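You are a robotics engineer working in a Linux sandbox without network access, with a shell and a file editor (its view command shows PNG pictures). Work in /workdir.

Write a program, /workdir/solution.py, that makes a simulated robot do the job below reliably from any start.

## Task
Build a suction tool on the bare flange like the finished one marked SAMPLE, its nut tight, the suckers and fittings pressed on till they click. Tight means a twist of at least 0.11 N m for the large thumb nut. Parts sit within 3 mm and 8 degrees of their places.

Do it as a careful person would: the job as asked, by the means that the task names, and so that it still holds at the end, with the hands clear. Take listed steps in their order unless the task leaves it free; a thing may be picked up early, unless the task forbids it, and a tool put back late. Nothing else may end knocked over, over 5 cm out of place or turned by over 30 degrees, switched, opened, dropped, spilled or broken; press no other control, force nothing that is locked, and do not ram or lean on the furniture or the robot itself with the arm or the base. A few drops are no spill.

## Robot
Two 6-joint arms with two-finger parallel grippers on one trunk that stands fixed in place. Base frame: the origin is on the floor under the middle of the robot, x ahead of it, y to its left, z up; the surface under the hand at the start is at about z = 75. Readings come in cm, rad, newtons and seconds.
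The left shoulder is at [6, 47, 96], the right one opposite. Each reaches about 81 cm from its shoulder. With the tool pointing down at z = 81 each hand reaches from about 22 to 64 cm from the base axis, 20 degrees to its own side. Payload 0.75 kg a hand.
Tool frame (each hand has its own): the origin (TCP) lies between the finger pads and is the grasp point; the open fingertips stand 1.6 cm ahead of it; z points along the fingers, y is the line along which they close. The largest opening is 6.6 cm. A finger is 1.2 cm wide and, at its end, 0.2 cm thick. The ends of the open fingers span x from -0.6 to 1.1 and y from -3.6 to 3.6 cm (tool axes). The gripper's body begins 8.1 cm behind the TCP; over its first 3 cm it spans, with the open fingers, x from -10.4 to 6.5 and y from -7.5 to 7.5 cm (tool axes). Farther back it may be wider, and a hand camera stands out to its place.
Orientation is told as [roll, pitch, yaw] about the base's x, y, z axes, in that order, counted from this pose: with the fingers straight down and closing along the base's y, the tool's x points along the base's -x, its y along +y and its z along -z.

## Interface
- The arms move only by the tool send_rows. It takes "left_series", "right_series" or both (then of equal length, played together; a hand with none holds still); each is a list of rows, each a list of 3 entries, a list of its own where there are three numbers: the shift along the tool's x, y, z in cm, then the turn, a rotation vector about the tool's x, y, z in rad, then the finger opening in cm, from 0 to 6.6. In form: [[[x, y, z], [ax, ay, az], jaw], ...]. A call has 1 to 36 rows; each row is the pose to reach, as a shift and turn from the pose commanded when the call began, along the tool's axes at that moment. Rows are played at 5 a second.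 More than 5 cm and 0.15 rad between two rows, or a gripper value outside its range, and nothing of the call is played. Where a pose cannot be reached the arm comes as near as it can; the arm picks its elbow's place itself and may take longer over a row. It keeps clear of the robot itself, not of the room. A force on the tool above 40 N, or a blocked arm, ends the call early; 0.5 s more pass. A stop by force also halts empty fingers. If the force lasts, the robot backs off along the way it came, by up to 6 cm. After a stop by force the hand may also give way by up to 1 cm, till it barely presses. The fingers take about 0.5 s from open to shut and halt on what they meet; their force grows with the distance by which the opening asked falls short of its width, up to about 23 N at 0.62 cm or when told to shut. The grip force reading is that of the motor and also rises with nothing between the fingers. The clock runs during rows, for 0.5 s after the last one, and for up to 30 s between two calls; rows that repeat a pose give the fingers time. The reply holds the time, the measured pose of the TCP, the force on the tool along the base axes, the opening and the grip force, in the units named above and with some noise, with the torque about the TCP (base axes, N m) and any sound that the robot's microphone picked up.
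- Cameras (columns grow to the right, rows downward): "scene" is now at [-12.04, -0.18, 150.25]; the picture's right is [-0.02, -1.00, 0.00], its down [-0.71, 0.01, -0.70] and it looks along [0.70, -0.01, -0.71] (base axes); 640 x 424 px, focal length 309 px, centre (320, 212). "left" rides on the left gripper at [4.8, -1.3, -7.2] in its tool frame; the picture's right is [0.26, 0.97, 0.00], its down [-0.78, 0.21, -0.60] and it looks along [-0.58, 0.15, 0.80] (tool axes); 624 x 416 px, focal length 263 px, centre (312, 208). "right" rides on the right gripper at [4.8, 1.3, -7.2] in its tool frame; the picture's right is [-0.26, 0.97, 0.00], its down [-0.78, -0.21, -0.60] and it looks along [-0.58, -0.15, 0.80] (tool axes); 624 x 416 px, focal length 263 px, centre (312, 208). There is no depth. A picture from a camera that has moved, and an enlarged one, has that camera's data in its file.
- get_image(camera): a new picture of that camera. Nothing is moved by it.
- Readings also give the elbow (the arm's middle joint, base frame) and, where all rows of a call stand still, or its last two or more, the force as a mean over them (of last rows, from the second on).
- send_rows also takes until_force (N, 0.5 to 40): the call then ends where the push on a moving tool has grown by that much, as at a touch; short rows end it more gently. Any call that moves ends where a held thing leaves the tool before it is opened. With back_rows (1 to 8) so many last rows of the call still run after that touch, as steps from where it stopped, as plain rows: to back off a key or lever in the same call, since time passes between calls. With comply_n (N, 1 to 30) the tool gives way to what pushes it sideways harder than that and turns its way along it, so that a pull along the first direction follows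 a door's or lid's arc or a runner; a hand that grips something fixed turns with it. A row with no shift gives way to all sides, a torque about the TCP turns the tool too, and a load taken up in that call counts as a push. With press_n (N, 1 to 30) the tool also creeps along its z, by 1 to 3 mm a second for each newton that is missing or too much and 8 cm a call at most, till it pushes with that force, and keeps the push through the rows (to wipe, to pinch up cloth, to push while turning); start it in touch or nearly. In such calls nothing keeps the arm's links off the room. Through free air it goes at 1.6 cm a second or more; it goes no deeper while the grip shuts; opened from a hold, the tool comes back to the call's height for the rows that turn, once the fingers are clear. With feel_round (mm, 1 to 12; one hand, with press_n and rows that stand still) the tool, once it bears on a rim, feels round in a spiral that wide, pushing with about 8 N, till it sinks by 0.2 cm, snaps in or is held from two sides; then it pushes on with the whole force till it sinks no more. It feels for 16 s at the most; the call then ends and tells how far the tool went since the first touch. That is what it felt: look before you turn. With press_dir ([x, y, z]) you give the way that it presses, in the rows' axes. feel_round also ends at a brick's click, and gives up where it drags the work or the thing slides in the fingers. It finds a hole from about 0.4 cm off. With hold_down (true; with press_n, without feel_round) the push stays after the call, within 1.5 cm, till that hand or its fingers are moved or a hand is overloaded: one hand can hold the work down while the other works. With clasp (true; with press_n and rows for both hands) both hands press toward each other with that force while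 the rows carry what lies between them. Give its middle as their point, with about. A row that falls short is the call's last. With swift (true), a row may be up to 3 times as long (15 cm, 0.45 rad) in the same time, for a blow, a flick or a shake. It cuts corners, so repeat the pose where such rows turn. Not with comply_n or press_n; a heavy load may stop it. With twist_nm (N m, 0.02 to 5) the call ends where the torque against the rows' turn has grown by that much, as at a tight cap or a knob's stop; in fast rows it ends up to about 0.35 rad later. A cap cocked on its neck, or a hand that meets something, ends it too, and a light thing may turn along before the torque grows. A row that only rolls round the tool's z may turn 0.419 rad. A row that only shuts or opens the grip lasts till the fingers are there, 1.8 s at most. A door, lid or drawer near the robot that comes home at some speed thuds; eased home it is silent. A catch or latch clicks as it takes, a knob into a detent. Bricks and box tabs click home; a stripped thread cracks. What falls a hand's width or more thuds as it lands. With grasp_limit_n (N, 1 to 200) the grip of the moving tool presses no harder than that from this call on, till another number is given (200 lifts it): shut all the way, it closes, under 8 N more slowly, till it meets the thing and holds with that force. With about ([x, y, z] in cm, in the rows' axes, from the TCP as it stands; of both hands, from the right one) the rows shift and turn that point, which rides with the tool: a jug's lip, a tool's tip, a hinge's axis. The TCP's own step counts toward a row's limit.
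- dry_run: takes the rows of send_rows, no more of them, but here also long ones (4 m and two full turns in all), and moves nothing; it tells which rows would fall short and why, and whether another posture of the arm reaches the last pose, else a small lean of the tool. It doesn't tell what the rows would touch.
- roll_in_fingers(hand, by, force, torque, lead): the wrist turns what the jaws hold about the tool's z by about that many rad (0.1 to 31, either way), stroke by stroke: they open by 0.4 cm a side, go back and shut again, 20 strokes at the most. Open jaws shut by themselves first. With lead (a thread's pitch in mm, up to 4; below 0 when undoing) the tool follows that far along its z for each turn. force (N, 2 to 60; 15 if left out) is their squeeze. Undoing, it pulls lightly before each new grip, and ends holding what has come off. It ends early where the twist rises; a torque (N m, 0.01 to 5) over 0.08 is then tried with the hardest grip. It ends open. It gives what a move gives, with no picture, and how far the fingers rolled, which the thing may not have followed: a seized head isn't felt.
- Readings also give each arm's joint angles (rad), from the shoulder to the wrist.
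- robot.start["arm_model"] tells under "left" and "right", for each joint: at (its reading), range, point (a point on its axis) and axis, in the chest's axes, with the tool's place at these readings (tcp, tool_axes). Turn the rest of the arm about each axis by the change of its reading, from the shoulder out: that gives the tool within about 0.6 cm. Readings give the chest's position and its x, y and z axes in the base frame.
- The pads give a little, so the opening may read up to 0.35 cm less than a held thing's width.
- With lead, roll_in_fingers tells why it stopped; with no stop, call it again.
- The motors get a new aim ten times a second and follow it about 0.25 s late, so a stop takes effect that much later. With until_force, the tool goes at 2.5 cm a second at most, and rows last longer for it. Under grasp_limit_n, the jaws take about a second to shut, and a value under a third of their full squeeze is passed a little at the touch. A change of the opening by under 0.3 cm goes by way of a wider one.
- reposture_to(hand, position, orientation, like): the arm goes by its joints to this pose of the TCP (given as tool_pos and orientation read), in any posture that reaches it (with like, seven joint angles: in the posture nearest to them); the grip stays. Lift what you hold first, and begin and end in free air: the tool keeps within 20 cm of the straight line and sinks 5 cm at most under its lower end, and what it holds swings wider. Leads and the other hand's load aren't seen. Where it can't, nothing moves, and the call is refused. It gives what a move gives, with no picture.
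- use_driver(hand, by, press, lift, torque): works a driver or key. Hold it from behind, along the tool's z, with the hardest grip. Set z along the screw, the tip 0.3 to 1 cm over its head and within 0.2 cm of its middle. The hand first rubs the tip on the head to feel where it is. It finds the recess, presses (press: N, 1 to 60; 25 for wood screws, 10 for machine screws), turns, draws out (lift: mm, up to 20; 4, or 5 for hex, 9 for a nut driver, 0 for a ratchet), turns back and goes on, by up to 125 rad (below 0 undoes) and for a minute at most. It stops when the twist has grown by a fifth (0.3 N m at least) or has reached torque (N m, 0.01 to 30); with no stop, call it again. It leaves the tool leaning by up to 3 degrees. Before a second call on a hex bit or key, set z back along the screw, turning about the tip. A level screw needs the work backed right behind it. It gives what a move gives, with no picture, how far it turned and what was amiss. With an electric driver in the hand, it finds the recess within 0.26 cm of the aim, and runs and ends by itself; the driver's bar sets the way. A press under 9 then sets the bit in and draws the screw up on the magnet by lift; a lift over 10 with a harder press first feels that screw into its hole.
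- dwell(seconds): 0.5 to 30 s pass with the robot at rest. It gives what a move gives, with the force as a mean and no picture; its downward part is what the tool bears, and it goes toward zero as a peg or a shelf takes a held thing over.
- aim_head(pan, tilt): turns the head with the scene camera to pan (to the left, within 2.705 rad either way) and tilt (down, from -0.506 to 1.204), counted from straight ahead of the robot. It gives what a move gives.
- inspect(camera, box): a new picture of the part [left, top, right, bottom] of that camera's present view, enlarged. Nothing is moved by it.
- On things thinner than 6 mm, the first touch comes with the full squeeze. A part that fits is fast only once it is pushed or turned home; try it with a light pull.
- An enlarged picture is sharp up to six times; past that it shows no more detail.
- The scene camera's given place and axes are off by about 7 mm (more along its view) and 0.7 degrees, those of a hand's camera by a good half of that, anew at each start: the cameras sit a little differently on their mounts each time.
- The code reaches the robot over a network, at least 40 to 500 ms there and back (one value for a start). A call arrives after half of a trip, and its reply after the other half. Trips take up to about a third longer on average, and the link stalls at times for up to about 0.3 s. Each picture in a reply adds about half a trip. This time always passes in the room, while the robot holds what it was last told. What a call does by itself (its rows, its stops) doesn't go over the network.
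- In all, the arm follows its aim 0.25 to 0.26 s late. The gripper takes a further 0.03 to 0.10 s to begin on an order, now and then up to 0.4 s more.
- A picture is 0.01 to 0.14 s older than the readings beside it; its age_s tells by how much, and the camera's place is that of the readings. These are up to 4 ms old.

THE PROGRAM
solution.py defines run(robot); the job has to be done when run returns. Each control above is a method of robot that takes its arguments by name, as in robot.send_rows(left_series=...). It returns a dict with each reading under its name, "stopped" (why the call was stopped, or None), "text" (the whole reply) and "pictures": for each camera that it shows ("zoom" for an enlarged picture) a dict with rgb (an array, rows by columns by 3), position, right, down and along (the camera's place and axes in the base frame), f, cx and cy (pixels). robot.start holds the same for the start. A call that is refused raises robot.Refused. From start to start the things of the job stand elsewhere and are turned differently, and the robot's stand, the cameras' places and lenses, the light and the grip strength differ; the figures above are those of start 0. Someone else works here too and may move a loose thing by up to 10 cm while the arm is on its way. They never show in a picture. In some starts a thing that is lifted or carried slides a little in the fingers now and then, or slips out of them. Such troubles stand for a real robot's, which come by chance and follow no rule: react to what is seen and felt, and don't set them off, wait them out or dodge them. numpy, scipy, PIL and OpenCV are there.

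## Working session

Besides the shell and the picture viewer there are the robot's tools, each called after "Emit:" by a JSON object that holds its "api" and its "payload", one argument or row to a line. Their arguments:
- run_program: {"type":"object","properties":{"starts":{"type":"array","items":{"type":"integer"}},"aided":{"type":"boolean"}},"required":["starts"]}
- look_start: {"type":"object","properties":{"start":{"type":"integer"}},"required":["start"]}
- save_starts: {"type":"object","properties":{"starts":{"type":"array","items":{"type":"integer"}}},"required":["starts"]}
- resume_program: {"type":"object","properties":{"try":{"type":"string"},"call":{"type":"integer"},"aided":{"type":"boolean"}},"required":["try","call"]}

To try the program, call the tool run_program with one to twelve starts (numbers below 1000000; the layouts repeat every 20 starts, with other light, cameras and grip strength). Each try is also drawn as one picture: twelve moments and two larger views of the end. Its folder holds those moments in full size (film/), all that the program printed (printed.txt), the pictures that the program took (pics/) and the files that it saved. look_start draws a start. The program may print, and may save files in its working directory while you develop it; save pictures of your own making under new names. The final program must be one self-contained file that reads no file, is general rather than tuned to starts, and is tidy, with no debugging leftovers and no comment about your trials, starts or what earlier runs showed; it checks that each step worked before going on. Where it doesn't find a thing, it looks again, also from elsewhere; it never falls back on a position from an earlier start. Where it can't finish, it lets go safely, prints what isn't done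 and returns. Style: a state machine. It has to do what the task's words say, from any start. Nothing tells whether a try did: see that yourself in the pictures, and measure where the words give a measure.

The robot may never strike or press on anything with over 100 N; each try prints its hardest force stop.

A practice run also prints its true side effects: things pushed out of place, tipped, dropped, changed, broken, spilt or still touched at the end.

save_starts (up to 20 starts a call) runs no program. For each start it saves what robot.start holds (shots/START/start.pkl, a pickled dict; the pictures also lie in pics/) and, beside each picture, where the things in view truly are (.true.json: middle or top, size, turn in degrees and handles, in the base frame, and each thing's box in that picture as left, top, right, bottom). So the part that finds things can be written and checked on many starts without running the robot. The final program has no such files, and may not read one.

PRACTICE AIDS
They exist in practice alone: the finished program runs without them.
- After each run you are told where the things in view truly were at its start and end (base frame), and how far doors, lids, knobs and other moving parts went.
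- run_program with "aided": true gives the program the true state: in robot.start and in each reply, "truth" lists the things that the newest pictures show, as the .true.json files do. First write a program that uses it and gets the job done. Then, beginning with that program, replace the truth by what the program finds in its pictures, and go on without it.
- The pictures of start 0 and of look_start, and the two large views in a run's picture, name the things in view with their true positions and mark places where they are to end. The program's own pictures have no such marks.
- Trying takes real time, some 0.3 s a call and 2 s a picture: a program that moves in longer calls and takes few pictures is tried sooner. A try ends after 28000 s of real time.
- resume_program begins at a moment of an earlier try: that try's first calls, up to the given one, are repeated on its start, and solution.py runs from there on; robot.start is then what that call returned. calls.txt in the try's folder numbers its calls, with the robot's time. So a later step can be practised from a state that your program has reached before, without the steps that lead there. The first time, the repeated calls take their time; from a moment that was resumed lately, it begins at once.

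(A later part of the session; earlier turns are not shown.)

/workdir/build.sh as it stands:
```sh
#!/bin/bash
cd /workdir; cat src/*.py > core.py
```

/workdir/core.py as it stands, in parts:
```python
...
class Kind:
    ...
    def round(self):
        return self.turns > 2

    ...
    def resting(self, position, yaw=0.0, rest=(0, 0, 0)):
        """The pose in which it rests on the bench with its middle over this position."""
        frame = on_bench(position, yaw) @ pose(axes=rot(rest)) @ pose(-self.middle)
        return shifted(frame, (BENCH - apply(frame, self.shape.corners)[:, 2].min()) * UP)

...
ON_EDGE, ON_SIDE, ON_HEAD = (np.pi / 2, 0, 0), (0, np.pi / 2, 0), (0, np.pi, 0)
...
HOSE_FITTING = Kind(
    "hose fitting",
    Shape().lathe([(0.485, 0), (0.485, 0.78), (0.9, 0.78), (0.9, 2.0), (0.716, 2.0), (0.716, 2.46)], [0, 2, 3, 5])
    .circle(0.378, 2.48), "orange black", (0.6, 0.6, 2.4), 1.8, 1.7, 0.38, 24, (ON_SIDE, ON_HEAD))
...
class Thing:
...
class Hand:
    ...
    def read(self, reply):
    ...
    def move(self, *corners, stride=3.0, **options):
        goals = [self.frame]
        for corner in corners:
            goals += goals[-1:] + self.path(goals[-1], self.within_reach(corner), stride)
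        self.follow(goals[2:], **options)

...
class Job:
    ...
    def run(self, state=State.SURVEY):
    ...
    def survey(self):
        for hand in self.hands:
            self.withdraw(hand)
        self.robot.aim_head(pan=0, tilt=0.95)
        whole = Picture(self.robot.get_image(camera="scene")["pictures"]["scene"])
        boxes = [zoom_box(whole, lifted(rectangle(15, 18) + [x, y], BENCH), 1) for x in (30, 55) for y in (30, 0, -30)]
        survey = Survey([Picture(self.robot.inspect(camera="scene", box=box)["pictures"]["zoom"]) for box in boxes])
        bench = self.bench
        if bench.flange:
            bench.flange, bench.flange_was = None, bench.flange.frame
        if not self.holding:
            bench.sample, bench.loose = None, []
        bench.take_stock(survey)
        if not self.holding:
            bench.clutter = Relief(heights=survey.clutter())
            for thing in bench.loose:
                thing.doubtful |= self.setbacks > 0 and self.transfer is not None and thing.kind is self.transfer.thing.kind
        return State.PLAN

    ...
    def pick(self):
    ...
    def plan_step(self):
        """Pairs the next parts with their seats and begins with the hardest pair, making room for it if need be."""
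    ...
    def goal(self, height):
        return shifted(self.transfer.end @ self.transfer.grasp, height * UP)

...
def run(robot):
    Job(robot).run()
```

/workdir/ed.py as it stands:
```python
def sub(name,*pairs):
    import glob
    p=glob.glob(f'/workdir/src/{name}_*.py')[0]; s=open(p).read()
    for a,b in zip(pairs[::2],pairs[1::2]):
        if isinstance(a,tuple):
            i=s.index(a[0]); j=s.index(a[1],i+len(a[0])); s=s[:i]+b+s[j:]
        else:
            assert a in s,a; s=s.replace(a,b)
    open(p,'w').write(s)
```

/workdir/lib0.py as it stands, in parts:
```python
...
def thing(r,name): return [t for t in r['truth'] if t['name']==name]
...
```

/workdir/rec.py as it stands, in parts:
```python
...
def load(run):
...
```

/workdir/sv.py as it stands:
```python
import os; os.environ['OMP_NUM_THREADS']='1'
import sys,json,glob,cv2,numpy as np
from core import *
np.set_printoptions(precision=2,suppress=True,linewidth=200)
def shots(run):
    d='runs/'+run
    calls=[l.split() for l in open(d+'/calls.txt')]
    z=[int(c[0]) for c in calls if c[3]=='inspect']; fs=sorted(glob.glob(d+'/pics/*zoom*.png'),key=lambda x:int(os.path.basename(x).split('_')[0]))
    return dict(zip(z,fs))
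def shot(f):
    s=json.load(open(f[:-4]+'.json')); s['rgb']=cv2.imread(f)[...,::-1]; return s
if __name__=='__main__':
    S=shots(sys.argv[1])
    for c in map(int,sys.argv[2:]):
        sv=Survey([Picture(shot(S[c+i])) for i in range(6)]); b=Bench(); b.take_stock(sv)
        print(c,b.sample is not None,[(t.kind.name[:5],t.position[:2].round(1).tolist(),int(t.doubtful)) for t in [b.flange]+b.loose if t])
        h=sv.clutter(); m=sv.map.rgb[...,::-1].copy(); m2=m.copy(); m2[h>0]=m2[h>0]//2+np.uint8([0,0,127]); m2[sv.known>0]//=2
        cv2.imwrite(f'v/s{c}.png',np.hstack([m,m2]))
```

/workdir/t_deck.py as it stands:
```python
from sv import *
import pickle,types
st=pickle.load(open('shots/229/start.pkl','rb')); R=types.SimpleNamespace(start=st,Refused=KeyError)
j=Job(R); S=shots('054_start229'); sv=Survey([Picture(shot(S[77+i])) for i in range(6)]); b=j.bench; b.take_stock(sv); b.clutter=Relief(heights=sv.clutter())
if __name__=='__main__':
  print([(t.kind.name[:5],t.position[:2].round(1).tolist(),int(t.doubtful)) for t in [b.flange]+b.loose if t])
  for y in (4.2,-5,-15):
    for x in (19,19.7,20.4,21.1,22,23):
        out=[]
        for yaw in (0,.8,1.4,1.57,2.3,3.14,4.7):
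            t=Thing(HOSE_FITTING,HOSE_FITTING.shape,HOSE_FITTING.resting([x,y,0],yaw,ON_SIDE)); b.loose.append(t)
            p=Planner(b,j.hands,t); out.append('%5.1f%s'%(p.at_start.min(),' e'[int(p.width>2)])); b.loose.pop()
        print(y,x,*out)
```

```bash
cd /tmp/w; sed -i 's/ or r\[4\]>10 or r\[6\]<5.5//; s/>90: break/>50: break/' reg.py; timeout 200 python reg.py | cut -c1-200 | tail -30; cd /workdir; python - <<'E'
from t_deck import *
for x,yaw in ((21.1,1.57),(22,0),(20.4,0)):
    t=Thing(HOSE_FITTING,HOSE_FITTING.shape,HOSE_FITTING.resting([x,4.2,0],yaw,ON_SIDE)); b.loose.append(t)
    tr=j.plan_step(); print(tr.thing.kind.name,tr.cost,tr.end[:3,3]); b.loose.pop()
E
diff sol_054.py core.py
```

```text
2251
640
('056_start229/ck/82_plan.pkl', False, True, 66.9, 15.2, 'hose fitting', np.float64(2.6))
('056_start229/ck/108_plan.pkl', False, True, 77.4, 25.7, 'hose fitting', np.float64(2.6))
red collar 9.506392185511439 [27.93  9.31 75.  ]
red collar 13.886799729098716 [32.74 13.22 75.  ]
red collar 8.834893210836713 [39.48 11.27 75.  ]
9a10
> from copy import copy
309c310,311
< ROBOT_DECK = Shape().solid(rectangle(17.8, 60), 78, rectangle(17.8, 60), 82.5)
---
> DECK_EDGE = 17.8  # how far ahead the deck that bears the arms reaches
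> ROBOT_DECK = Shape().solid(rectangle(DECK_EDGE, 60), 78, rectangle(DECK_EDGE, 60), 82.5)
369a372,377
>     @cached_property
>     def end_grasps(self):
>         """The tool poses that hold a round part by its two ends."""
>         return np.array([tool_at(self.middle, rot([quarter, 0, 0]) @ tool_axes(0), FINGERTIP - 0.4 * UP)
>                          for quarter in (np.pi / 2, -np.pi / 2)])
> 
883c891
<         heights[self.cells[..., 0] < ROBOT_DECK.corners[:, 0].max()] = 11
---
>         heights[self.cells[..., 0] < DECK_EDGE] = 11
1264d1271
<     ROBOT = (ROBOT_DECK, pose([0.8, 0, 0.8]))  # with the distance that the arms keep from it
1269a1277
>         self.deck = pose()      # where the robot stands among the things as the head camera sees them
1284a1293,1301
>     @property
>     def deck_edge(self):
>         return self.deck[0, 3] + DECK_EDGE
> 
>     @property
>     def robot(self):
>         """The robot's deck, with the distance that the arms keep from it."""
>         return ROBOT_DECK, shifted(self.deck, [0.8, 0, 0.8])
> 
1293c1310
<         return Relief(self.bodies(without) + [self.ROBOT])
---
>         return Relief(self.bodies(without) + [self.robot])
1362c1379
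<         relief = Relief(self.bodies(thing) + [(assembly(STEPS), work_place), self.ROBOT])
---
>         relief = Relief(self.bodies(thing) + [(assembly(STEPS), work_place), self.robot])
1422a1440
>         self.hands, self.relief = [holding.hand] if holding else hands, bench.relief(thing)
1424,1426c1442,1446
<             self.hands, self.grasps, self.width = [holding.hand], holding.grasp[None], holding.width
<         elif thing.upright or self.kind.round:
<             self.hands, self.grasps, self.width = hands, self.kind.grasps, self.kind.width
---
>             self.grasps, self.width, self.at_start = holding.grasp[None], holding.width, np.zeros((1, 1, 1))
>         elif thing.upright:
>             self.choose(self.kind.grasps, self.kind.width)
>         elif not self.kind.round:
>             self.choose(EDGE_GRASPS, ARM_THICKNESS)
1428,1431c1448,1460
<             self.hands, self.grasps, self.width = hands, EDGE_GRASPS, ARM_THICKNESS
<         self.by_edge = self.width != self.kind.width
<         self.relief = bench.relief(thing)
<         self.at_start = np.zeros((1, 1, 1)) if holding else self.costs(thing.frame, PICK_SPARE)
---
>             usual = self.choose(self.kind.grasps, self.kind.width)
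>             if usual <= self.choose(self.kind.end_grasps, 2 * self.kind.middle[2]) + 2 * self.DETOUR:
>                 self.choose(self.kind.grasps, self.kind.width)
> 
>     def choose(self, grasps, width):
>         """Settles on these grasps, and gives the least cost of picking the thing up with one of them."""
>         self.grasps, self.width = grasps, width
>         self.at_start = self.costs(self.thing.frame, PICK_SPARE)
>         return self.at_start.min()
> 
>     @property
>     def by_edge(self):
>         return self.width != self.kind.width and not self.kind.round
1452a1482,1491
>     def hindrances(self):
>         """Planners for the parts that lie so close around the thing that it pays to take one away first."""
>         cleared, cost = copy(self.bench), self.at_start.min()
>         cleared.loose = [other for other in self.bench.loose
>                          if norm(apply(other.frame, np.vstack(other.shape.points)) - self.thing.middle).min() > 4]
>         if cost < 2 * self.DETOUR or cost <= Planner(cleared, self.hands, self.thing).at_start.min() + 1.5 * self.DETOUR:
>             return []
>         planners = [Planner(self.bench, self.hands, other) for other in self.bench.loose if other not in cleared.loose]
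>         return [planner for planner in planners if planner.at_start.min() < cost]
> 
1578c1617
<             for x, y, heading in ((30, 8, -0.3), (44, 14, -0.4), (36, 26, 0.3), (46, 16, -2.6)):
---
>             for x, y, heading in ((30, 8, -0.3), (44, 14, -0.4), (36, 26, 0.3), (46, 16, -2.6), (23, 18, -3)):
1609a1649
>         self.bench.deck = pose(np.mean([one.origin for one in self.hands], 0))
1640,1641c1680,1686
<         self.take_turn(self.nearest_hand(thing))
<         pictures = [self.look_at(thing, 2.5) for _ in self.views_of(thing.middle, 4, 2)]
---
>         outward = self.take_turn(self.nearest_hand(thing)).toward(thing.middle)
> 
>         def over_deck(turn):
>             return max(self.bench.deck_edge - (thing.middle - 5.5 * level(outward + turn))[0], 0)
> 
>         turns = sorted((0.8, -0.8, 2, -2), key=over_deck)[:2]
>         pictures = [self.look_at(thing, 2.5) for _ in self.views_of(thing.middle, 4, 2, turns)]
1657c1702,1704
<         self.travel(hand, shifted(drawn_back(thing.frame @ transfer.grasp, 2.2), 2.8 * UP), transfer.width + PICK_SPARE)
---
>         above = shifted(drawn_back(thing.frame @ transfer.grasp, 2.2), 2.8 * UP)
>         above[0, 3] = max(above[0, 3], self.bench.deck_edge + 6)
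>         self.travel(hand, above, transfer.width + PICK_SPARE)
1682c1729,1730
<         self.hand.move(self.goal(-0.45), stride=0.25, push=0)
---
>         if self.height < 1.25:
>             self.hand.move(self.goal(-0.45), stride=0.25, push=0)
1845c1893
<         """Pairs the next parts with their seats and begins with the hardest pair."""
---
>         """Pairs the next parts with their seats and begins with the hardest pair, making room for it if need be."""
1854c1902,1903
<         return min(options, key=lambda transfer: transfer.cost)
---
>         clearings = [planner.to_free_spot(self.hands, flange) for planner in planners[row].hindrances()]
>         return min(clearings or options, key=lambda transfer: transfer.cost)
2083a2133
>         picture.blockers.append((ROBOT_DECK, self.bench.deck))
```

```bash
cd /workdir; python - <<'E'
import glob,re,pickle,numpy as np
H={}
for f in glob.glob('runs/0[345]*/dev.txt'):
    t=open(f).read()
    if not t.startswith('== SURVEY call 0'): continue
    L=[]
    try:
        g=open(f[:-7]+'log.pkl','rb')
        while True: L.append(pickle.load(g))
    except Exception: pass
    for m in re.finditer(r"== PUT_DOWN call \d+ t \S+ real \d+ (\w+) (\w+).*\n  release (\d+) \[\s*\S+\s+\S+\s+([-\d.]+)\s*\]",t):
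        n=int(m[3])
        try: z=[L[k][2][m[1]+'_tool_pos'][2] for k in (n-1,n)]
        except Exception: continue
        H.setdefault(m[2],[]).append(float(m[4])+z[0]-z[1])
for k,v in H.items(): print(k,len(v),np.round([min(v),np.mean(v),max(v)],2))
E
```

```text
flange 69 [0.5  0.97 1.2 ]
black 8 [0.54 0.69 0.84]
hose 12 [0.72 0.85 1.03]
thumb 9 [0.55 0.7  1.1 ]
white 29 [0.5  0.68 0.92]
sucker 28 [0.46 0.65 0.82]
silencer 12 [0.09 0.74 1.05]
red 4 [0.68 0.79 0.98]
```

```bash
cd /workdir; python - <<'E'
from ed import sub
sub('g','self.hand.move(self.goal(0.7), stride=1)','self.hand.move(self.goal(0.55), stride=1)','if self.height < 1.25:','if self.height < 1.3:')
E
./build.sh; cp core.py solution.py; cp core.py sol_058.py; python -c "import solution"
```

```text
(no output)
```

Emit:
{"api": "run_program", "payload": {
  "starts": [237,238,239,240,241,242,243,244,246,249,251,255]
}}

```text
start 237: the program ran to its end; ended at 771 s after 547 calls; force stops 0; side effects: none; picture: runs/058_start237/film.png
truly, at the start (base frame, cm): bare tool flange middle [41.7, 0.3, 78.9], turned 27.0 degrees; red collar middle [46.2, 11.0, 76.2], turned 74.0 degrees; black cross arm middle [36.4, 24.1, 76.6], turned 62.0 degrees; white cross arm middle [34.0, -10.2, 76.1], turned -11.0 degrees; large thumb nut middle [27.4, 6.3, 75.7], turned 41.0 degrees; black hose fitting middle [24.5, -4.1, 76.2], turned 25.0 degrees; brass silencer middle [29.4, -28.1, 76.3], turned -50.0 degrees; blue sucker middle [47.4, 19.7, 76.1], turned 158.0 degrees; blue sucker middle [38.7, 14.3, 76.1], turned -1.0 degrees; blue sucker middle [24.4, -17.3, 76.1], turned -10.0 degrees; blue sucker middle [36.4, -20.4, 76.1], turned 179.0 degrees; small wooden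 holder middle [44.5, -17.0, 75.5], turned -90.0 degrees; short test block middle [55.0, -25.0, 78.7], turned -93.0 degrees; middle test block middle [63.0, -23.5, 79.5], turned -88.0 degrees
truly, at the end (base frame, cm): bare tool flange middle [34.0, 2.3, 78.9], turned 12.0 degrees; red collar middle [34.0, 2.4, 77.8], turned 40.0 degrees; black cross arm middle [34.0, 2.3, 80.6], turned 11.0 degrees; white cross arm middle [34.0, 2.3, 81.1], turned 101.0 degrees; large thumb nut middle [34.0, 2.3, 81.7], turned -22.0 degrees; black hose fitting middle [31.1, -1.4, 77.1], turned 83.0 degrees; brass silencer middle [38.1, 0.2, 77.1], turned 67.0 degrees; blue sucker middle [32.9, 7.8, 82.5], turned 77.0 degrees; blue sucker middle [39.4, 3.4, 82.5], turned -110.0 degrees; blue sucker middle [35.1, -3.2, 82.5], turned 92.0 degrees; blue sucker middle [28.5, 1.2, 82.5], turned 146.0 degrees; usb stick middle [51.4, -56.7, 75.4], turned -20.0 degrees; short test block middle [55.0, -25.0, 78.7], turned -93.0 degrees; small wooden holder middle [44.5, -17.0, 75.5], turned -90.0 degrees; speed dial middle [64.2, -45.3, 80.4], turned to 70.0 degrees (shut 0.0, open 70.0); down button middle [63.7, -37.7, 79.8], slid to -0.0 (shut 0.0, open 0.3)
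truly, parts that move: down button slides from 0 (shut) to 3 (open) mm: -0 at the start, -0 to -0 on the way, -0 at the end; speed dial turns from 0 (shut) to 70 (open) degrees: 70 at the start, 70 to 70 on the way, 70 at the end; probe button slides from 0 (shut) to 3 (open) mm: -0 at the start, -0 to -0 on the way, -0 at the end; power switch turns from 0 (shut) to 20 (open) degrees: 20 at the start, 20 to 20 on the way, 20 at the end; parts scale tare button slides from 0 (shut) to 2 (open) mm: -0 at the start, -0 to -0 on the way, -0 at the end
The suction tool is built.

start 238: the program ran to its end; ended at 890 s after 622 calls; force stops 0; side effects: none; picture: runs/058_start238/film.png
truly, at the start (base frame, cm): bare tool flange middle [45.9, -4.6, 78.9], turned 165.0 degrees; red collar middle [30.5, -2.2, 76.2], turned 147.0 degrees; black cross arm middle [33.8, 7.5, 76.6], turned 10.0 degrees; white cross arm middle [33.6, -32.9, 76.1], turned 163.0 degrees; large thumb nut middle [45.9, -13.9, 75.7], turned -160.0 degrees; black hose fitting middle [24.0, -14.4, 76.2], turned 34.0 degrees; brass silencer middle [30.6, -9.3, 76.3], turned -123.0 degrees; blue sucker middle [47.8, 11.9, 76.1], turned -71.0 degrees; blue sucker middle [44.6, 5.3, 76.1], turned 5.0 degrees; blue sucker middle [25.1, -8.9, 76.1], turned -134.0 degrees; blue sucker middle [33.8, -14.8, 76.1], turned -167.0 degrees; small wooden holder middle [44.5, -27.0, 75.5], turned -90.0 degrees; short test block middle [55.0, -35.0, 78.7], turned -93.0 degrees
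truly, at the end (base frame, cm): bare tool flange middle [31.5, -3.6, 78.9], turned 168.0 degrees; red collar middle [31.5, -3.6, 77.8], turned 135.0 degrees; black cross arm middle [31.6, -3.6, 80.6], turned 169.0 degrees; white cross arm middle [31.6, -3.6, 81.1], turned -103.0 degrees; large thumb nut middle [31.5, -3.6, 81.7], turned -156.0 degrees; black hose fitting middle [35.7, -1.4, 77.1], turned 38.0 degrees; brass silencer middle [28.6, 0.1, 77.1], turned 120.0 degrees; blue sucker middle [32.9, 1.9, 82.5], turned -110.0 degrees; blue sucker middle [26.1, -2.5, 82.5], turned 32.0 degrees; blue sucker middle [30.3, -9.0, 82.5], turned -81.0 degrees; blue sucker middle [37.1, -4.6, 82.5], turned -118.0 degrees; small wooden holder middle [44.5, -27.0, 75.5], turned -90.0 degrees; short test block middle [55.0, -35.0, 78.7], turned -93.0 degrees; down button middle [63.7, -47.7, 79.8], slid to -0.0 (shut 0.0, open 0.3); power switch middle [64.2, -43.2, 79.8], turned to 20.0 degrees (shut 0.0, open 20.0); middle test block middle [63.0, -33.5, 79.5], turned -88.0 degrees
truly, parts that move: down button slides from 0 (shut) to 3 (open) mm: -0 at the start, -0 to -0 on the way, -0 at the end; power switch turns from 0 (shut) to 20 (open) degrees: 20 at the start, 20 to 20 on the way, 20 at the end; parts scale tare button slides from 0 (shut) to 2 (open) mm: -0 at the start, -0 to -0 on the way, -0 at the end
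PICK: the white cross arm is no longer in the fingers
RECOVER: stopped in row 1 (right hand): the held thing left the tool; the commanded pose is now the measured one
The suction tool is built.

start 239: the program ran to its end; ended at 3311 s after 805 calls; force stops 0; side effects: none; picture: runs/058_start239/film.png
truly, at the start (base frame, cm): bare tool flange middle [42.4, 9.9, 78.9], turned -92.0 degrees; red collar middle [33.2, 18.3, 76.2], turned -165.0 degrees; black cross arm middle [30.0, 34.2, 76.6], turned 83.0 degrees; white cross arm middle [25.7, -12.0, 76.1], turned -75.0 degrees; large thumb nut middle [38.3, -12.3, 75.7], turned 74.0 degrees; black hose fitting middle [32.7, -7.0, 76.2], turned -3.0 degrees; blue sucker middle [45.9, 22.7, 76.1], turned 27.0 degrees; blue sucker middle [26.5, 10.6, 76.1], turned 102.0 degrees; blue sucker middle [31.1, 1.6, 76.1], turned 38.0 degrees; blue sucker middle [32.6, 23.1, 76.1], turned -94.0 degrees; small wooden holder middle [44.5, -7.0, 75.5], turned -90.0 degrees; short test block middle [55.0, -15.0, 78.7], turned -93.0 degrees; lid middle [83.0, 37.0, 96.0], turned -90.0 degrees; middle test block middle [63.0, -13.5, 79.5], turned -88.0 degrees
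truly, at the end (base frame, cm): bare tool flange middle [33.0, 1.2, 78.9], turned -92.0 degrees; red collar middle [33.0, 1.1, 77.8], turned -167.0 degrees; black cross arm middle [33.2, 1.8, 82.1], turned 90.0 degrees; white cross arm middle [25.7, -12.0, 76.1], turned -75.0 degrees; large thumb nut middle [38.3, -12.3, 75.7], turned 74.0 degrees; black hose fitting middle [30.1, 4.8, 77.1], turned -166.0 degrees; brass silencer middle [29.9, -2.3, 77.1], turned 79.0 degrees; blue sucker middle [45.9, 22.7, 76.1], turned 27.0 degrees; blue sucker middle [26.5, 10.6, 76.1], turned 102.0 degrees; blue sucker middle [33.6, -18.2, 76.1], turned 23.0 degrees; blue sucker middle [32.6, 23.1, 76.1], turned -94.0 degrees; usb stick middle [51.4, -46.7, 75.4], turned -20.0 degrees; speed dial middle [64.2, -35.3, 80.4], turned to 70.0 degrees (shut 0.0, open 70.0); probe button middle [64.1, -31.0, 79.8], slid to -0.0 (shut 0.0, open 0.3); down button middle [63.8, -27.7, 79.8], slid to -0.0 (shut 0.0, open 0.3)
truly, parts that move: speed dial turns from 0 (shut) to 70 (open) degrees: 70 at the start, 70 to 70 on the way, 70 at the end; probe button slides from 0 (shut) to 3 (open) mm: -0 at the start, -0 to -0 on the way, -0 at the end; down button slides from 0 (shut) to 3 (open) mm: -0 at the start, -0 to -0 on the way, -0 at the end; parts scale tare button slides from 0 (shut) to 2 (open) mm: -0 at the start, -0 to -0 on the way, -0 at the end; power switch turns from 0 (shut) to 20 (open) degrees: 20 at the start, 20 to 20 on the way, 20 at the end
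SEAT: stopped in row 22 (left hand): the held thing left the tool; the commanded pose is now the measured one
SEARCH: the black cross arm is nowhere to be seen
SEARCH: the black cross arm is nowhere to be seen
SEARCH: the black cross arm is nowhere to be seen
SEARCH: the black cross arm is nowhere to be seen
SEARCH: the black cross arm is nowhere to be seen
SEARCH: the black cross arm is nowhere to be seen
SEARCH: the black cross arm is nowhere to be seen
Not done: black cross arm on the post, white cross arm on the post, thumb nut on the stud, first sucker on the black arm, second sucker on the black arm, first sucker on the white arm, second sucker on the white arm, nut tightened

start 240: the program ran to its end; ended at 1233 s after 666 calls; force stops 0; side effects: none; picture: runs/058_start240/film.png
truly, at the start (base frame, cm): bare tool flange middle [45.8, 4.5, 78.9], turned -97.0 degrees; red collar middle [42.7, -5.0, 76.2], turned 96.0 degrees; black cross arm middle [41.2, 20.7, 76.6], turned 124.0 degrees; white cross arm middle [35.3, 2.0, 76.1], turned -82.0 degrees; large thumb nut middle [51.5, -4.6, 75.7], turned -123.0 degrees; black hose fitting middle [44.4, -22.9, 76.2], turned 72.0 degrees; brass silencer middle [45.0, -9.1, 76.3], turned -160.0 degrees; blue sucker middle [28.8, 0.8, 76.1], turned -83.0 degrees; blue sucker middle [51.2, 14.6, 76.1], turned 141.0 degrees; blue sucker middle [31.6, -9.2, 76.1], turned 78.0 degrees; blue sucker middle [30.5, -20.5, 76.1], turned -99.0 degrees; small wooden holder middle [49.5, -17.0, 75.5], turned -90.0 degrees
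truly, at the end (base frame, cm): bare tool flange middle [35.7, 4.1, 78.9], turned -135.0 degrees; red collar middle [35.7, 4.1, 77.8], turned 3.0 degrees; black cross arm middle [35.7, 4.1, 80.6], turned 43.0 degrees; white cross arm middle [35.7, 4.1, 81.1], turned -45.0 degrees; large thumb nut middle [35.7, 4.1, 81.7], turned -153.0 degrees; black hose fitting middle [36.1, 8.8, 77.1], turned -63.0 degrees; brass silencer middle [31.0, 3.7, 77.1], turned 125.0 degrees; blue sucker middle [31.7, 8.0, 82.5], turned 67.0 degrees; blue sucker middle [39.7, 7.9, 82.5], turned 172.0 degrees; blue sucker middle [39.7, 0.1, 82.5], turned 111.0 degrees; blue sucker middle [31.6, 0.2, 82.5], turned -114.0 degrees; usb stick middle [56.4, -56.7, 75.4], turned -20.0 degrees; small wooden holder middle [49.5, -17.0, 75.5], turned -90.0 degrees; short test block middle [60.0, -25.0, 78.7], turned -93.0 degrees
truly, parts that move: parts scale tare button slides from 0 (shut) to 2 (open) mm: -0 at the start, -0 to -0 on the way, -0 at the end; power switch turns from 0 (shut) to 20 (open) degrees: 20 at the start, 20 to 20 on the way, 20 at the end; down button slides from 0 (shut) to 3 (open) mm: -0 at the start, -0 to -0 on the way, -0 at the end
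PUT_DOWN: stopped in row 10 (left hand): the held thing left the tool; the commanded pose is now the measured one
The suction tool is built.

start 241: the program ran to its end; ended at 774 s after 592 calls; force stops 0; side effects: none; picture: runs/058_start241/film.png
truly, at the start (base frame, cm): bare tool flange middle [38.6, -0.3, 78.9], turned 17.0 degrees; red collar middle [37.0, 12.3, 76.2], turned -177.0 degrees; black cross arm middle [44.1, 14.6, 76.6], turned 101.0 degrees; white cross arm middle [23.9, 1.8, 76.1], turned -110.0 degrees; large thumb nut middle [29.4, -21.3, 75.7], turned 166.0 degrees; black hose fitting middle [38.3, -28.0, 76.2], turned -63.0 degrees; blue sucker middle [33.5, 18.5, 76.1], turned 143.0 degrees; blue sucker middle [32.0, 11.1, 76.1], turned -174.0 degrees; blue sucker middle [24.8, -13.6, 76.1], turned -31.0 degrees; blue sucker middle [32.5, -16.4, 76.1], turned 20.0 degrees; short test block middle [50.0, -25.0, 78.7], turned -93.0 degrees; small wooden holder middle [39.5, -17.0, 75.5], turned -90.0 degrees; middle test block middle [58.0, -23.5, 79.5], turned -88.0 degrees; power switch middle [59.2, -33.2, 79.8], turned to 20.0 degrees (shut 0.0, open 20.0); down button middle [58.7, -37.7, 79.8], slid to -0.0 (shut 0.0, open 0.3); probe button middle [59.1, -41.0, 79.8], slid to -0.0 (shut 0.0, open 0.3)
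truly, at the end (base frame, cm): bare tool flange middle [32.8, -1.6, 78.9], turned -3.0 degrees; red collar middle [32.8, -1.6, 77.8], turned 119.0 degrees; black cross arm middle [32.8, -1.6, 80.6], turned -2.0 degrees; white cross arm middle [32.8, -1.6, 81.1], turned -92.0 degrees; large thumb nut middle [32.8, -1.6, 81.7], turned 102.0 degrees; black hose fitting middle [29.1, -4.4, 77.1], turned -61.0 degrees; brass silencer middle [36.3, -4.8, 77.1], turned 80.0 degrees; blue sucker middle [33.1, 4.0, 82.5], turned 97.0 degrees; blue sucker middle [27.2, -1.5, 82.5], turned -130.0 degrees; blue sucker middle [38.4, -1.8, 82.5], turned 141.0 degrees; blue sucker middle [32.6, -7.2, 82.5], turned 63.0 degrees; usb stick middle [46.4, -56.7, 75.4], turned -20.0 degrees; short test block middle [50.0, -25.0, 78.7], turned -93.0 degrees; speed dial middle [59.2, -45.3, 80.4], turned to 70.0 degrees (shut 0.0, open 70.0); probe button middle [59.1, -41.0, 79.8], slid to -0.0 (shut 0.0, open 0.3); down button middle [58.7, -37.7, 79.8], slid to -0.0 (shut 0.0, open 0.3)
truly, parts that move: power switch turns from 0 (shut) to 20 (open) degrees: 20 at the start, 20 to 20 on the way, 20 at the end; down button slides from 0 (shut) to 3 (open) mm: -0 at the start, -0 to -0 on the way, -0 at the end; probe button slides from 0 (shut) to 3 (open) mm: -0 at the start, -0 to -0 on the way, -0 at the end; speed dial turns from 0 (shut) to 70 (open) degrees: 70 at the start, 70 to 70 on the way, 70 at the end; parts scale tare button slides from 0 (shut) to 2 (open) mm: -0 at the start, -0 to -0 on the way, -0 at the end; emergency stop slides from 0 (shut) to 7 (open) mm: 0 at the start, 0 to 0 on the way, 0 at the end
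The suction tool is built.

start 242: the program ran to its end; ended at 897 s after 643 calls; force stops 0; side effects: none; picture: runs/058_start242/film.png
truly, at the start (base frame, cm): bare tool flange middle [43.0, 8.6, 78.9], turned -88.0 degrees; red collar middle [29.9, 10.0, 76.2], turned -12.0 degrees; black cross arm middle [36.7, 26.5, 76.6], turned 178.0 degrees; white cross arm middle [34.4, -2.5, 76.1], turned -82.0 degrees; large thumb nut middle [28.5, -6.6, 75.7], turned 151.0 degrees; black hose fitting middle [44.5, -1.3, 76.2], turned 12.0 degrees; brass silencer middle [34.5, 11.7, 76.3], turned -170.0 degrees; blue sucker middle [24.7, 15.2, 76.1], turned -80.0 degrees; blue sucker middle [32.5, 16.1, 76.1], turned 3.0 degrees; blue sucker middle [37.1, -15.2, 76.1], turned -98.0 degrees; blue sucker middle [32.7, -23.5, 76.1], turned 67.0 degrees; small wooden holder middle [44.5, -12.0, 75.5], turned -90.0 degrees; short test block middle [55.0, -20.0, 78.7], turned -93.0 degrees; middle test block middle [63.0, -18.5, 79.5], turned -88.0 degrees; power switch middle [64.2, -28.2, 79.8], turned to 20.0 degrees (shut 0.0, open 20.0); tall test block middle [71.0, -20.0, 80.5], turned -82.0 degrees
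truly, at the end (base frame, cm): bare tool flange middle [34.3, -1.7, 78.9], turned -110.0 degrees; red collar middle [34.3, -1.7, 77.8], turned -33.0 degrees; black cross arm middle [34.3, -1.7, 80.6], turned -111.0 degrees; white cross arm middle [34.3, -1.7, 81.1], turned 159.0 degrees; large thumb nut middle [34.3, -1.7, 81.7], turned 114.0 degrees; black hose fitting middle [32.7, 2.7, 77.1], turned -37.0 degrees; brass silencer middle [30.3, -4.1, 77.1], turned -85.0 degrees; blue sucker middle [29.1, 0.3, 82.5], turned -102.0 degrees; blue sucker middle [36.3, 3.5, 82.5], turned -45.0 degrees; blue sucker middle [39.5, -3.7, 82.5], turned -1.0 degrees; blue sucker middle [32.3, -6.9, 82.5], turned 90.0 degrees; usb stick middle [51.4, -51.7, 75.4], turned -20.0 degrees; speed dial middle [64.2, -40.3, 80.4], turned to 70.0 degrees (shut 0.0, open 70.0); short test block middle [55.0, -20.0, 78.7], turned -93.0 degrees; probe button middle [64.1, -36.0, 79.8], slid to -0.0 (shut 0.0, open 0.3); down button middle [63.7, -32.7, 79.8], slid to -0.0 (shut 0.0, open 0.3)
truly, parts that move: power switch turns from 0 (shut) to 20 (open) degrees: 20 at the start, 20 to 20 on the way, 20 at the end; speed dial turns from 0 (shut) to 70 (open) degrees: 70 at the start, 70 to 70 on the way, 70 at the end; probe button slides from 0 (shut) to 3 (open) mm: -0 at the start, -0 to -0 on the way, -0 at the end; down button slides from 0 (shut) to 3 (open) mm: -0 at the start, -0 to -0 on the way, -0 at the end; parts scale tare button slides from 0 (shut) to 2 (open) mm: -0 at the start, -0 to -0 on the way, -0 at the end
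The suction tool is built.

start 243: the program ran to its end; ended at 944 s after 662 calls; force stops 0; side effects: none; picture: runs/058_start243/film.png
truly, at the start (base frame, cm): bare tool flange middle [45.9, -9.7, 78.9], turned 109.0 degrees; red collar middle [27.9, -5.0, 76.2], turned 95.0 degrees; black cross arm middle [43.4, 20.6, 76.6], turned -77.0 degrees; white cross arm middle [29.6, -13.6, 76.1], turned 3.0 degrees; large thumb nut middle [37.2, 1.3, 75.7], turned -102.0 degrees; black hose fitting middle [31.6, -18.3, 76.2], turned 100.0 degrees; brass silencer middle [34.1, -37.3, 76.3], turned -145.0 degrees; blue sucker middle [36.8, 17.7, 76.1], turned 138.0 degrees; blue sucker middle [36.1, 11.6, 76.1], turned -90.0 degrees; blue sucker middle [45.7, 8.0, 76.1], turned 99.0 degrees; blue sucker middle [31.5, -27.6, 76.1], turned -175.0 degrees; small wooden holder middle [44.5, -22.0, 75.5], turned -90.0 degrees; short test block middle [55.0, -30.0, 78.7], turned -93.0 degrees; middle test block middle [63.0, -28.5, 79.5], turned -88.0 degrees; power switch middle [64.2, -38.2, 79.8], turned to 20.0 degrees (shut 0.0, open 20.0); down button middle [63.7, -42.7, 79.8], slid to -0.0 (shut 0.0, open 0.3)
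truly, at the end (base frame, cm): bare tool flange middle [35.7, -3.3, 78.9], turned 95.0 degrees; black cross arm middle [35.7, -3.3, 80.6], turned -84.0 degrees; white cross arm middle [35.7, -3.3, 81.1], turned 6.0 degrees; large thumb nut middle [35.7, -3.3, 81.7], turned -119.0 degrees; black hose fitting middle [39.0, -6.7, 77.1], turned -179.0 degrees; brass silencer middle [38.4, 0.5, 77.1], turned 73.0 degrees; blue sucker middle [41.2, -2.8, 82.5], turned -4.0 degrees; blue sucker middle [35.0, 2.3, 82.5], turned -129.0 degrees; blue sucker middle [30.1, -3.9, 82.5], turned 89.0 degrees; blue sucker middle [36.3, -8.9, 82.5], turned -166.0 degrees; small wooden holder middle [44.5, -22.0, 75.5], turned -90.0 degrees; short test block middle [55.0, -30.0, 78.7], turned -93.0 degrees; usb stick middle [51.4, -61.7, 75.4], turned -20.0 degrees; down button middle [63.7, -42.7, 79.8], slid to -0.0 (shut 0.0, open 0.3); power switch middle [64.2, -38.2, 79.8], turned to 20.0 degrees (shut 0.0, open 20.0); probe button middle [64.1, -46.0, 79.8], slid to -0.0 (shut 0.0, open 0.3)
truly, parts that move: power switch turns from 0 (shut) to 20 (open) degrees: 20 at the start, 20 to 20 on the way, 20 at the end; down button slides from 0 (shut) to 3 (open) mm: -0 at the start, -0 to -0 on the way, -0 at the end; probe button slides from 0 (shut) to 3 (open) mm: -0 at the start, -0 to -0 on the way, -0 at the end; parts scale tare button slides from 0 (shut) to 2 (open) mm: -0 at the start, -0 to -0 on the way, -0 at the end; speed dial turns from 0 (shut) to 70 (open) degrees: 70 at the start, 70 to 70 on the way, 70 at the end; up button slides from 0 (shut) to 3 (open) mm: -0 at the start, -0 to -0 on the way, -0 at the end
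SEAT: stopped in row 12 (right hand): the held thing left the tool; the commanded pose is now the measured one
The suction tool is built.

start 244: the program ran to its end; ended at 791 s after 554 calls; force stops 0; side effects: none; picture: runs/058_start244/film.png
truly, at the start (base frame, cm): bare tool flange middle [41.3, 5.1, 78.9], turned 36.0 degrees; red collar middle [33.9, 17.7, 76.2], turned -5.0 degrees; black cross arm middle [29.4, 33.1, 76.6], turned 138.0 degrees; white cross arm middle [25.8, -15.2, 76.1], turned -97.0 degrees; large thumb nut middle [22.9, 0.6, 75.7], turned 164.0 degrees; black hose fitting middle [23.0, 20.9, 76.2], turned -40.0 degrees; brass silencer middle [22.4, -5.7, 76.3], turned 114.0 degrees; blue sucker middle [45.4, 18.5, 76.1], turned 166.0 degrees; blue sucker middle [27.7, 21.7, 76.1], turned 84.0 degrees; blue sucker middle [21.8, 6.2, 76.1], turned 24.0 degrees; blue sucker middle [33.2, -5.3, 76.1], turned 161.0 degrees; small wooden holder middle [39.5, -7.0, 75.5], turned -90.0 degrees; short test block middle [50.0, -15.0, 78.7], turned -93.0 degrees; middle test block middle [58.0, -13.5, 79.5], turned -88.0 degrees; power switch middle [59.2, -23.2, 79.8], turned to 20.0 degrees (shut 0.0, open 20.0); tall test block middle [66.0, -15.0, 80.5], turned -82.0 degrees
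truly, at the end (base frame, cm): bare tool flange middle [33.9, 6.3, 78.9], turned 17.0 degrees; red collar middle [33.9, 6.4, 77.8], turned -41.0 degrees; black cross arm middle [33.9, 6.3, 80.6], turned 17.0 degrees; white cross arm middle [33.9, 6.4, 81.1], turned 105.0 degrees; large thumb nut middle [33.9, 6.3, 81.7], turned -29.0 degrees; black hose fitting middle [31.3, 2.4, 77.1], turned 174.0 degrees; brass silencer middle [38.2, 4.5, 77.1], turned 123.0 degrees; blue sucker middle [32.4, 11.8, 82.6], turned 99.0 degrees; blue sucker middle [39.3, 8.0, 82.5], turned -36.0 degrees; blue sucker middle [35.4, 1.0, 82.5], turned -67.0 degrees; blue sucker middle [28.6, 4.7, 82.5], turned 134.0 degrees; usb stick middle [46.4, -46.7, 75.4], turned -20.0 degrees; speed dial middle [59.2, -35.3, 80.4], turned to 70.0 degrees (shut 0.0, open 70.0); emergency stop middle [65.1, -34.7, 81.5], slid to 0.0 (shut 0.0, open 0.7); short test block middle [50.0, -15.0, 78.7], turned -93.0 degrees; jog box middle [62.8, -28.9, 77.3], turned -84.0 degrees
truly, parts that move: power switch turns from 0 (shut) to 20 (open) degrees: 20 at the start, 20 to 20 on the way, 20 at the end; speed dial turns from 0 (shut) to 70 (open) degrees: 70 at the start, 70 to 70 on the way, 70 at the end; probe button slides from 0 (shut) to 3 (open) mm: -0 at the start, -0 to -0 on the way, -0 at the end; down button slides from 0 (shut) to 3 (open) mm: -0 at the start, -0 to -0 on the way, -0 at the end; cycle button slides from 0 (shut) to 3 (open) mm: -0 at the start, -0 to -0 on the way, -0 at the end; emergency stop slides from 0 (shut) to 7 (open) mm: 0 at the start, 0 to 0 on the way, 0 at the end; parts scale tare button slides from 0 (shut) to 2 (open) mm: -0 at the start, -0 to -0 on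 the way, -0 at the end
The suction tool is built.

start 246: the program ran to its end; ended at 902 s after 660 calls; force stops 0; side effects: none; picture: runs/058_start246/film.png
truly, at the start (base frame, cm): bare tool flange middle [28.6, 2.7, 78.9], turned 7.0 degrees; red collar middle [44.9, 17.5, 76.2], turned -3.0 degrees; black cross arm middle [34.8, 25.9, 76.6], turned 91.0 degrees; white cross arm middle [33.3, -18.2, 76.1], turned 107.0 degrees; large thumb nut middle [37.1, -6.2, 75.7], turned 130.0 degrees; black hose fitting middle [31.6, -6.7, 76.2], turned -137.0 degrees; blue sucker middle [42.2, 26.2, 76.1], turned 33.0 degrees; blue sucker middle [25.6, 17.1, 76.1], turned 77.0 degrees; blue sucker middle [45.7, 2.9, 76.1], turned -61.0 degrees; blue sucker middle [40.6, 5.8, 76.1], turned 105.0 degrees; small wooden holder middle [44.5, -12.0, 75.5], turned -90.0 degrees; short test block middle [55.0, -20.0, 78.7], turned -93.0 degrees; middle test block middle [63.0, -18.5, 79.5], turned -88.0 degrees; power switch middle [64.2, -28.2, 79.8], turned to 20.0 degrees (shut 0.0, open 20.0); down button middle [63.8, -32.7, 79.8], slid to -0.0 (shut 0.0, open 0.3); tall test block middle [71.0, -20.0, 80.5], turned -82.0 degrees
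truly, at the end (base frame, cm): bare tool flange middle [27.6, 4.6, 78.9], turned -12.0 degrees; black cross arm middle [27.6, 4.6, 80.6], turned 169.0 degrees; white cross arm middle [27.6, 4.5, 81.1], turned 80.0 degrees; large thumb nut middle [27.6, 4.6, 81.7], turned 119.0 degrees; black hose fitting middle [23.4, 2.4, 77.1], turned 179.0 degrees; brass silencer middle [30.5, 0.9, 77.1], turned -105.0 degrees; blue sucker middle [22.1, 5.6, 82.5], turned 71.0 degrees; blue sucker middle [33.1, 3.5, 82.5], turned -46.0 degrees; blue sucker middle [28.6, 10.1, 82.5], turned -108.0 degrees; blue sucker middle [26.6, -0.9, 82.5], turned 161.0 degrees; usb stick middle [51.4, -51.7, 75.4], turned -20.0 degrees; short test block middle [55.0, -20.0, 78.7], turned -93.0 degrees; speed dial middle [64.2, -40.3, 80.4], turned to 70.0 degrees (shut 0.0, open 70.0); probe button middle [64.1, -36.0, 79.8], slid to -0.0 (shut 0.0, open 0.3); small wooden holder middle [44.5, -12.0, 75.5], turned -90.0 degrees
truly, parts that move: power switch turns from 0 (shut) to 20 (open) degrees: 20 at the start, 20 to 20 on the way, 20 at the end; down button slides from 0 (shut) to 3 (open) mm: -0 at the start, -0 to -0 on the way, -0 at the end; speed dial turns from 0 (shut) to 70 (open) degrees: 70 at the start, 70 to 70 on the way, 70 at the end; probe button slides from 0 (shut) to 3 (open) mm: -0 at the start, -0 to -0 on the way, -0 at the end; parts scale tare button slides from 0 (shut) to 2 (open) mm: -0 at the start, -0 to -0 on the way, -0 at the end
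PICK: the hose fitting is not where it was seen
The suction tool is built.

start 249: the program ran to its end; ended at 942 s after 548 calls; force stops 0; side effects: none; picture: runs/058_start249/film.png
truly, at the start (base frame, cm): bare tool flange middle [35.1, 9.3, 78.9], turned -170.0 degrees; red collar middle [22.9, 6.9, 76.2], turned 55.0 degrees; black cross arm middle [48.8, 4.1, 76.6], turned -96.0 degrees; white cross arm middle [29.3, -14.1, 76.1], turned -63.0 degrees; large thumb nut middle [25.0, 16.0, 75.7], turned 144.0 degrees; brass silencer middle [26.9, -24.3, 76.3], turned -163.0 degrees; blue sucker middle [30.1, 31.2, 76.1], turned -21.0 degrees; blue sucker middle [39.3, 20.5, 76.1], turned -160.0 degrees; blue sucker middle [35.2, -0.5, 76.1], turned 90.0 degrees; blue sucker middle [33.7, 19.2, 76.1], turned 56.0 degrees; small wooden holder middle [39.5, -12.0, 75.5], turned -90.0 degrees; short test block middle [50.0, -20.0, 78.7], turned -93.0 degrees; middle test block middle [58.0, -18.5, 79.5], turned -88.0 degrees; tall test block middle [66.0, -20.0, 80.5], turned -82.0 degrees; parts scale tare button middle [69.4, -0.5, 76.9], slid to -0.0 (shut 0.0, open 0.2); down button middle [58.7, -32.7, 79.8], slid to -0.0 (shut 0.0, open 0.3)
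truly, at the end (base frame, cm): bare tool flange middle [32.9, -1.4, 78.9], turned 173.0 degrees; red collar middle [32.9, -1.4, 77.8], turned 167.0 degrees; black cross arm middle [32.9, -1.4, 80.6], turned -7.0 degrees; white cross arm middle [32.9, -1.4, 81.1], turned -97.0 degrees; large thumb nut middle [32.9, -1.4, 81.7], turned 44.0 degrees; black hose fitting middle [36.8, 1.1, 77.1], turned 50.0 degrees; brass silencer middle [29.7, 2.1, 77.1], turned 128.0 degrees; blue sucker middle [38.4, -2.1, 82.5], turned -176.0 degrees; blue sucker middle [27.3, -0.7, 82.5], turned -148.0 degrees; blue sucker middle [33.6, 4.2, 82.5], turned 73.0 degrees; blue sucker middle [32.1, -6.9, 82.5], turned 154.0 degrees; usb stick middle [46.4, -51.7, 75.4], turned -20.0 degrees; speed dial middle [59.2, -40.3, 80.4], turned to 70.0 degrees (shut 0.0, open 70.0); probe button middle [59.1, -36.0, 79.8], slid to -0.0 (shut 0.0, open 0.3); short test block middle [50.0, -20.0, 78.7], turned -93.0 degrees; down button middle [58.7, -32.7, 79.8], slid to -0.0 (shut 0.0, open 0.3)
truly, parts that move: parts scale tare button slides from 0 (shut) to 2 (open) mm: -0 at the start, -0 to -0 on the way, -0 at the end; down button slides from 0 (shut) to 3 (open) mm: -0 at the start, -0 to -0 on the way, -0 at the end; speed dial turns from 0 (shut) to 70 (open) degrees: 70 at the start, 70 to 70 on the way, 70 at the end; probe button slides from 0 (shut) to 3 (open) mm: -0 at the start, -0 to -0 on the way, -0 at the end; cycle button slides from 0 (shut) to 3 (open) mm: -0 at the start, -0 to -0 on the way, -0 at the end; emergency stop slides from 0 (shut) to 7 (open) mm: 0 at the start, 0 to 0 on the way, 0 at the end; power switch turns from 0 (shut) to 20 (open) degrees: 20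 at the start, 20 to 20 on the way, 20 at the end
The suction tool is built.

start 251: the program ran to its end; ended at 866 s after 579 calls; force stops 0; side effects: none; picture: runs/058_start251/film.png
truly, at the start (base frame, cm): bare tool flange middle [28.9, 4.8, 78.9], turned -173.0 degrees; red collar middle [27.0, -4.7, 76.2], turned -75.0 degrees; black cross arm middle [39.3, 20.1, 76.6], turned -136.0 degrees; white cross arm middle [24.7, -26.6, 76.1], turned -73.0 degrees; large thumb nut middle [32.3, -3.7, 75.7], turned 127.0 degrees; black hose fitting middle [32.9, -16.2, 76.2], turned -133.0 degrees; brass silencer middle [41.9, -31.1, 76.3], turned -115.0 degrees; blue sucker middle [23.2, 20.0, 76.1], turned -127.0 degrees; blue sucker middle [28.2, 14.1, 76.1], turned 122.0 degrees; blue sucker middle [41.4, -5.0, 76.1], turned 65.0 degrees; blue sucker middle [22.4, -10.7, 76.1], turned -167.0 degrees; small wooden holder middle [39.5, -17.0, 75.5], turned -90.0 degrees; short test block middle [50.0, -25.0, 78.7], turned -93.0 degrees; middle test block middle [58.0, -23.5, 79.5], turned -88.0 degrees; power switch middle [59.2, -33.2, 79.8], turned to 20.0 degrees (shut 0.0, open 20.0)
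truly, at the end (base frame, cm): bare tool flange middle [28.5, 4.7, 78.9], turned 179.0 degrees; red collar middle [28.5, 4.7, 77.8], turned -137.0 degrees; black cross arm middle [28.5, 4.7, 80.6], turned -2.0 degrees; white cross arm middle [28.5, 4.7, 81.1], turned -93.0 degrees; large thumb nut middle [28.5, 4.7, 81.7], turned 51.0 degrees; black hose fitting middle [32.2, 7.7, 77.1], turned 106.0 degrees; brass silencer middle [25.0, 7.7, 77.1], turned 6.0 degrees; blue sucker middle [34.1, 4.6, 82.5], turned -98.0 degrees; blue sucker middle [28.8, 10.3, 82.5], turned 126.0 degrees; blue sucker middle [28.3, -0.9, 82.5], turned 110.0 degrees; blue sucker middle [22.9, 4.9, 82.5], turned 18.0 degrees; usb stick middle [46.4, -56.7, 75.4], turned -20.0 degrees; short test block middle [50.0, -25.0, 78.7], turned -93.0 degrees; speed dial middle [59.2, -45.3, 80.4], turned to 70.0 degrees (shut 0.0, open 70.0); down button middle [58.7, -37.7, 79.8], slid to -0.0 (shut 0.0, open 0.3); probe button middle [59.1, -41.0, 79.8], slid to -0.0 (shut 0.0, open 0.3)
truly, parts that move: power switch turns from 0 (shut) to 20 (open) degrees: 20 at the start, 20 to 20 on the way, 20 at the end; down button slides from 0 (shut) to 3 (open) mm: -0 at the start, -0 to -0 on the way, -0 at the end; speed dial turns from 0 (shut) to 70 (open) degrees: 70 at the start, 70 to 70 on the way, 70 at the end; probe button slides from 0 (shut) to 3 (open) mm: -0 at the start, -0 to -0 on the way, -0 at the end; parts scale tare button slides from 0 (shut) to 2 (open) mm: -0 at the start, -0 to -0 on the way, -0 at the end
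The suction tool is built.

start 255: the program ran to its end; ended at 901 s after 607 calls; force stops 0; side effects: none; picture: runs/058_start255/film.png
truly, at the start (base frame, cm): bare tool flange middle [56.5, 3.2, 78.9], turned 159.0 degrees; red collar middle [39.9, 8.7, 76.2], turned -118.0 degrees; black cross arm middle [47.2, 20.5, 76.6], turned -49.0 degrees; white cross arm middle [42.2, -16.7, 76.1], turned 131.0 degrees; large thumb nut middle [49.9, -7.1, 75.7], turned 106.0 degrees; black hose fitting middle [34.1, 1.6, 76.2], turned -69.0 degrees; brass silencer middle [44.9, 0.4, 76.3], turned -32.0 degrees; blue sucker middle [52.9, 34.7, 76.1], turned -171.0 degrees; blue sucker middle [40.5, 1.8, 76.1], turned -150.0 degrees; blue sucker middle [42.8, -5.6, 76.1], turned 131.0 degrees; blue sucker middle [55.0, -23.1, 76.1], turned 173.0 degrees; small wooden holder middle [54.5, -12.0, 75.5], turned -90.0 degrees
truly, at the end (base frame, cm): bare tool flange middle [35.4, -2.5, 78.9], turned 167.0 degrees; red collar middle [35.3, -2.5, 77.8], turned -147.0 degrees; black cross arm middle [35.4, -2.6, 80.6], turned 168.0 degrees; white cross arm middle [35.4, -2.6, 81.1], turned 78.0 degrees; large thumb nut middle [35.4, -2.5, 81.7], turned 35.0 degrees; black hose fitting middle [39.5, -0.4, 77.1], turned -127.0 degrees; brass silencer middle [32.5, 1.2, 77.1], turned -73.0 degrees; blue sucker middle [29.9, -1.4, 82.5], turned 166.0 degrees; blue sucker middle [36.5, 2.9, 82.5], turned 160.0 degrees; blue sucker middle [34.2, -8.0, 82.5], turned 100.0 degrees; blue sucker middle [40.9, -3.7, 82.5], turned -8.0 degrees; usb stick middle [61.4, -51.7, 75.4], turned -20.0 degrees
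truly, parts that move: parts scale tare button slides from 0 (shut) to 2 (open) mm: -0 at the start, -0 to -0 on the way, -0 at the end; down button slides from 0 (shut) to 3 (open) mm: -0 at the start, -0 to -0 on the way, -0 at the end
The suction tool is built.
```

```bash
cd /workdir; for s in 238 239 240 243; do echo $s $(grep aim_head runs/058_start$s/calls.txt | cut -d' ' -f1 | head -6); done; python - <<'E'
from sv import *
def grab(run,pick):
    S=shots(run); heads=[int(l.split()[0]) for l in open(f'runs/{run}/calls.txt') if 'aim_head' in l]; cs=sorted(S); out=[]
    for c in pick(cs,heads):
        im=cv2.resize(cv2.imread(S[c]),(390,260),interpolation=cv2.INTER_AREA); cv2.putText(im,f'{run[-3:]}:{c}',(5,20),0,.6,(0,0,255),2); out.append(im)
    return out
ims=grab('058_start239',lambda cs,h:[max(c for c in cs if c<h[1]),h[1]+3]+[c for c in cs if c>h[1]+7 and not any(x<c<x+8 for x in h)][:10])
for r in ('240','243'): ims+=grab('058_start'+r,lambda cs,h:[max(c for c in cs if c<h[1]),h[1]+3])
for r in ('243','246'): ims+=grab('058_start'+r,lambda cs,h:cs[-2:])
cv2.imwrite('v/a.png',np.vstack([np.hstack(ims[i:i+4]) for i in range(0,20,4)]))
E
```

```text
238 3 201 214
239 3 166 179 220 261 299
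240 3 70
243 3 212 225
```

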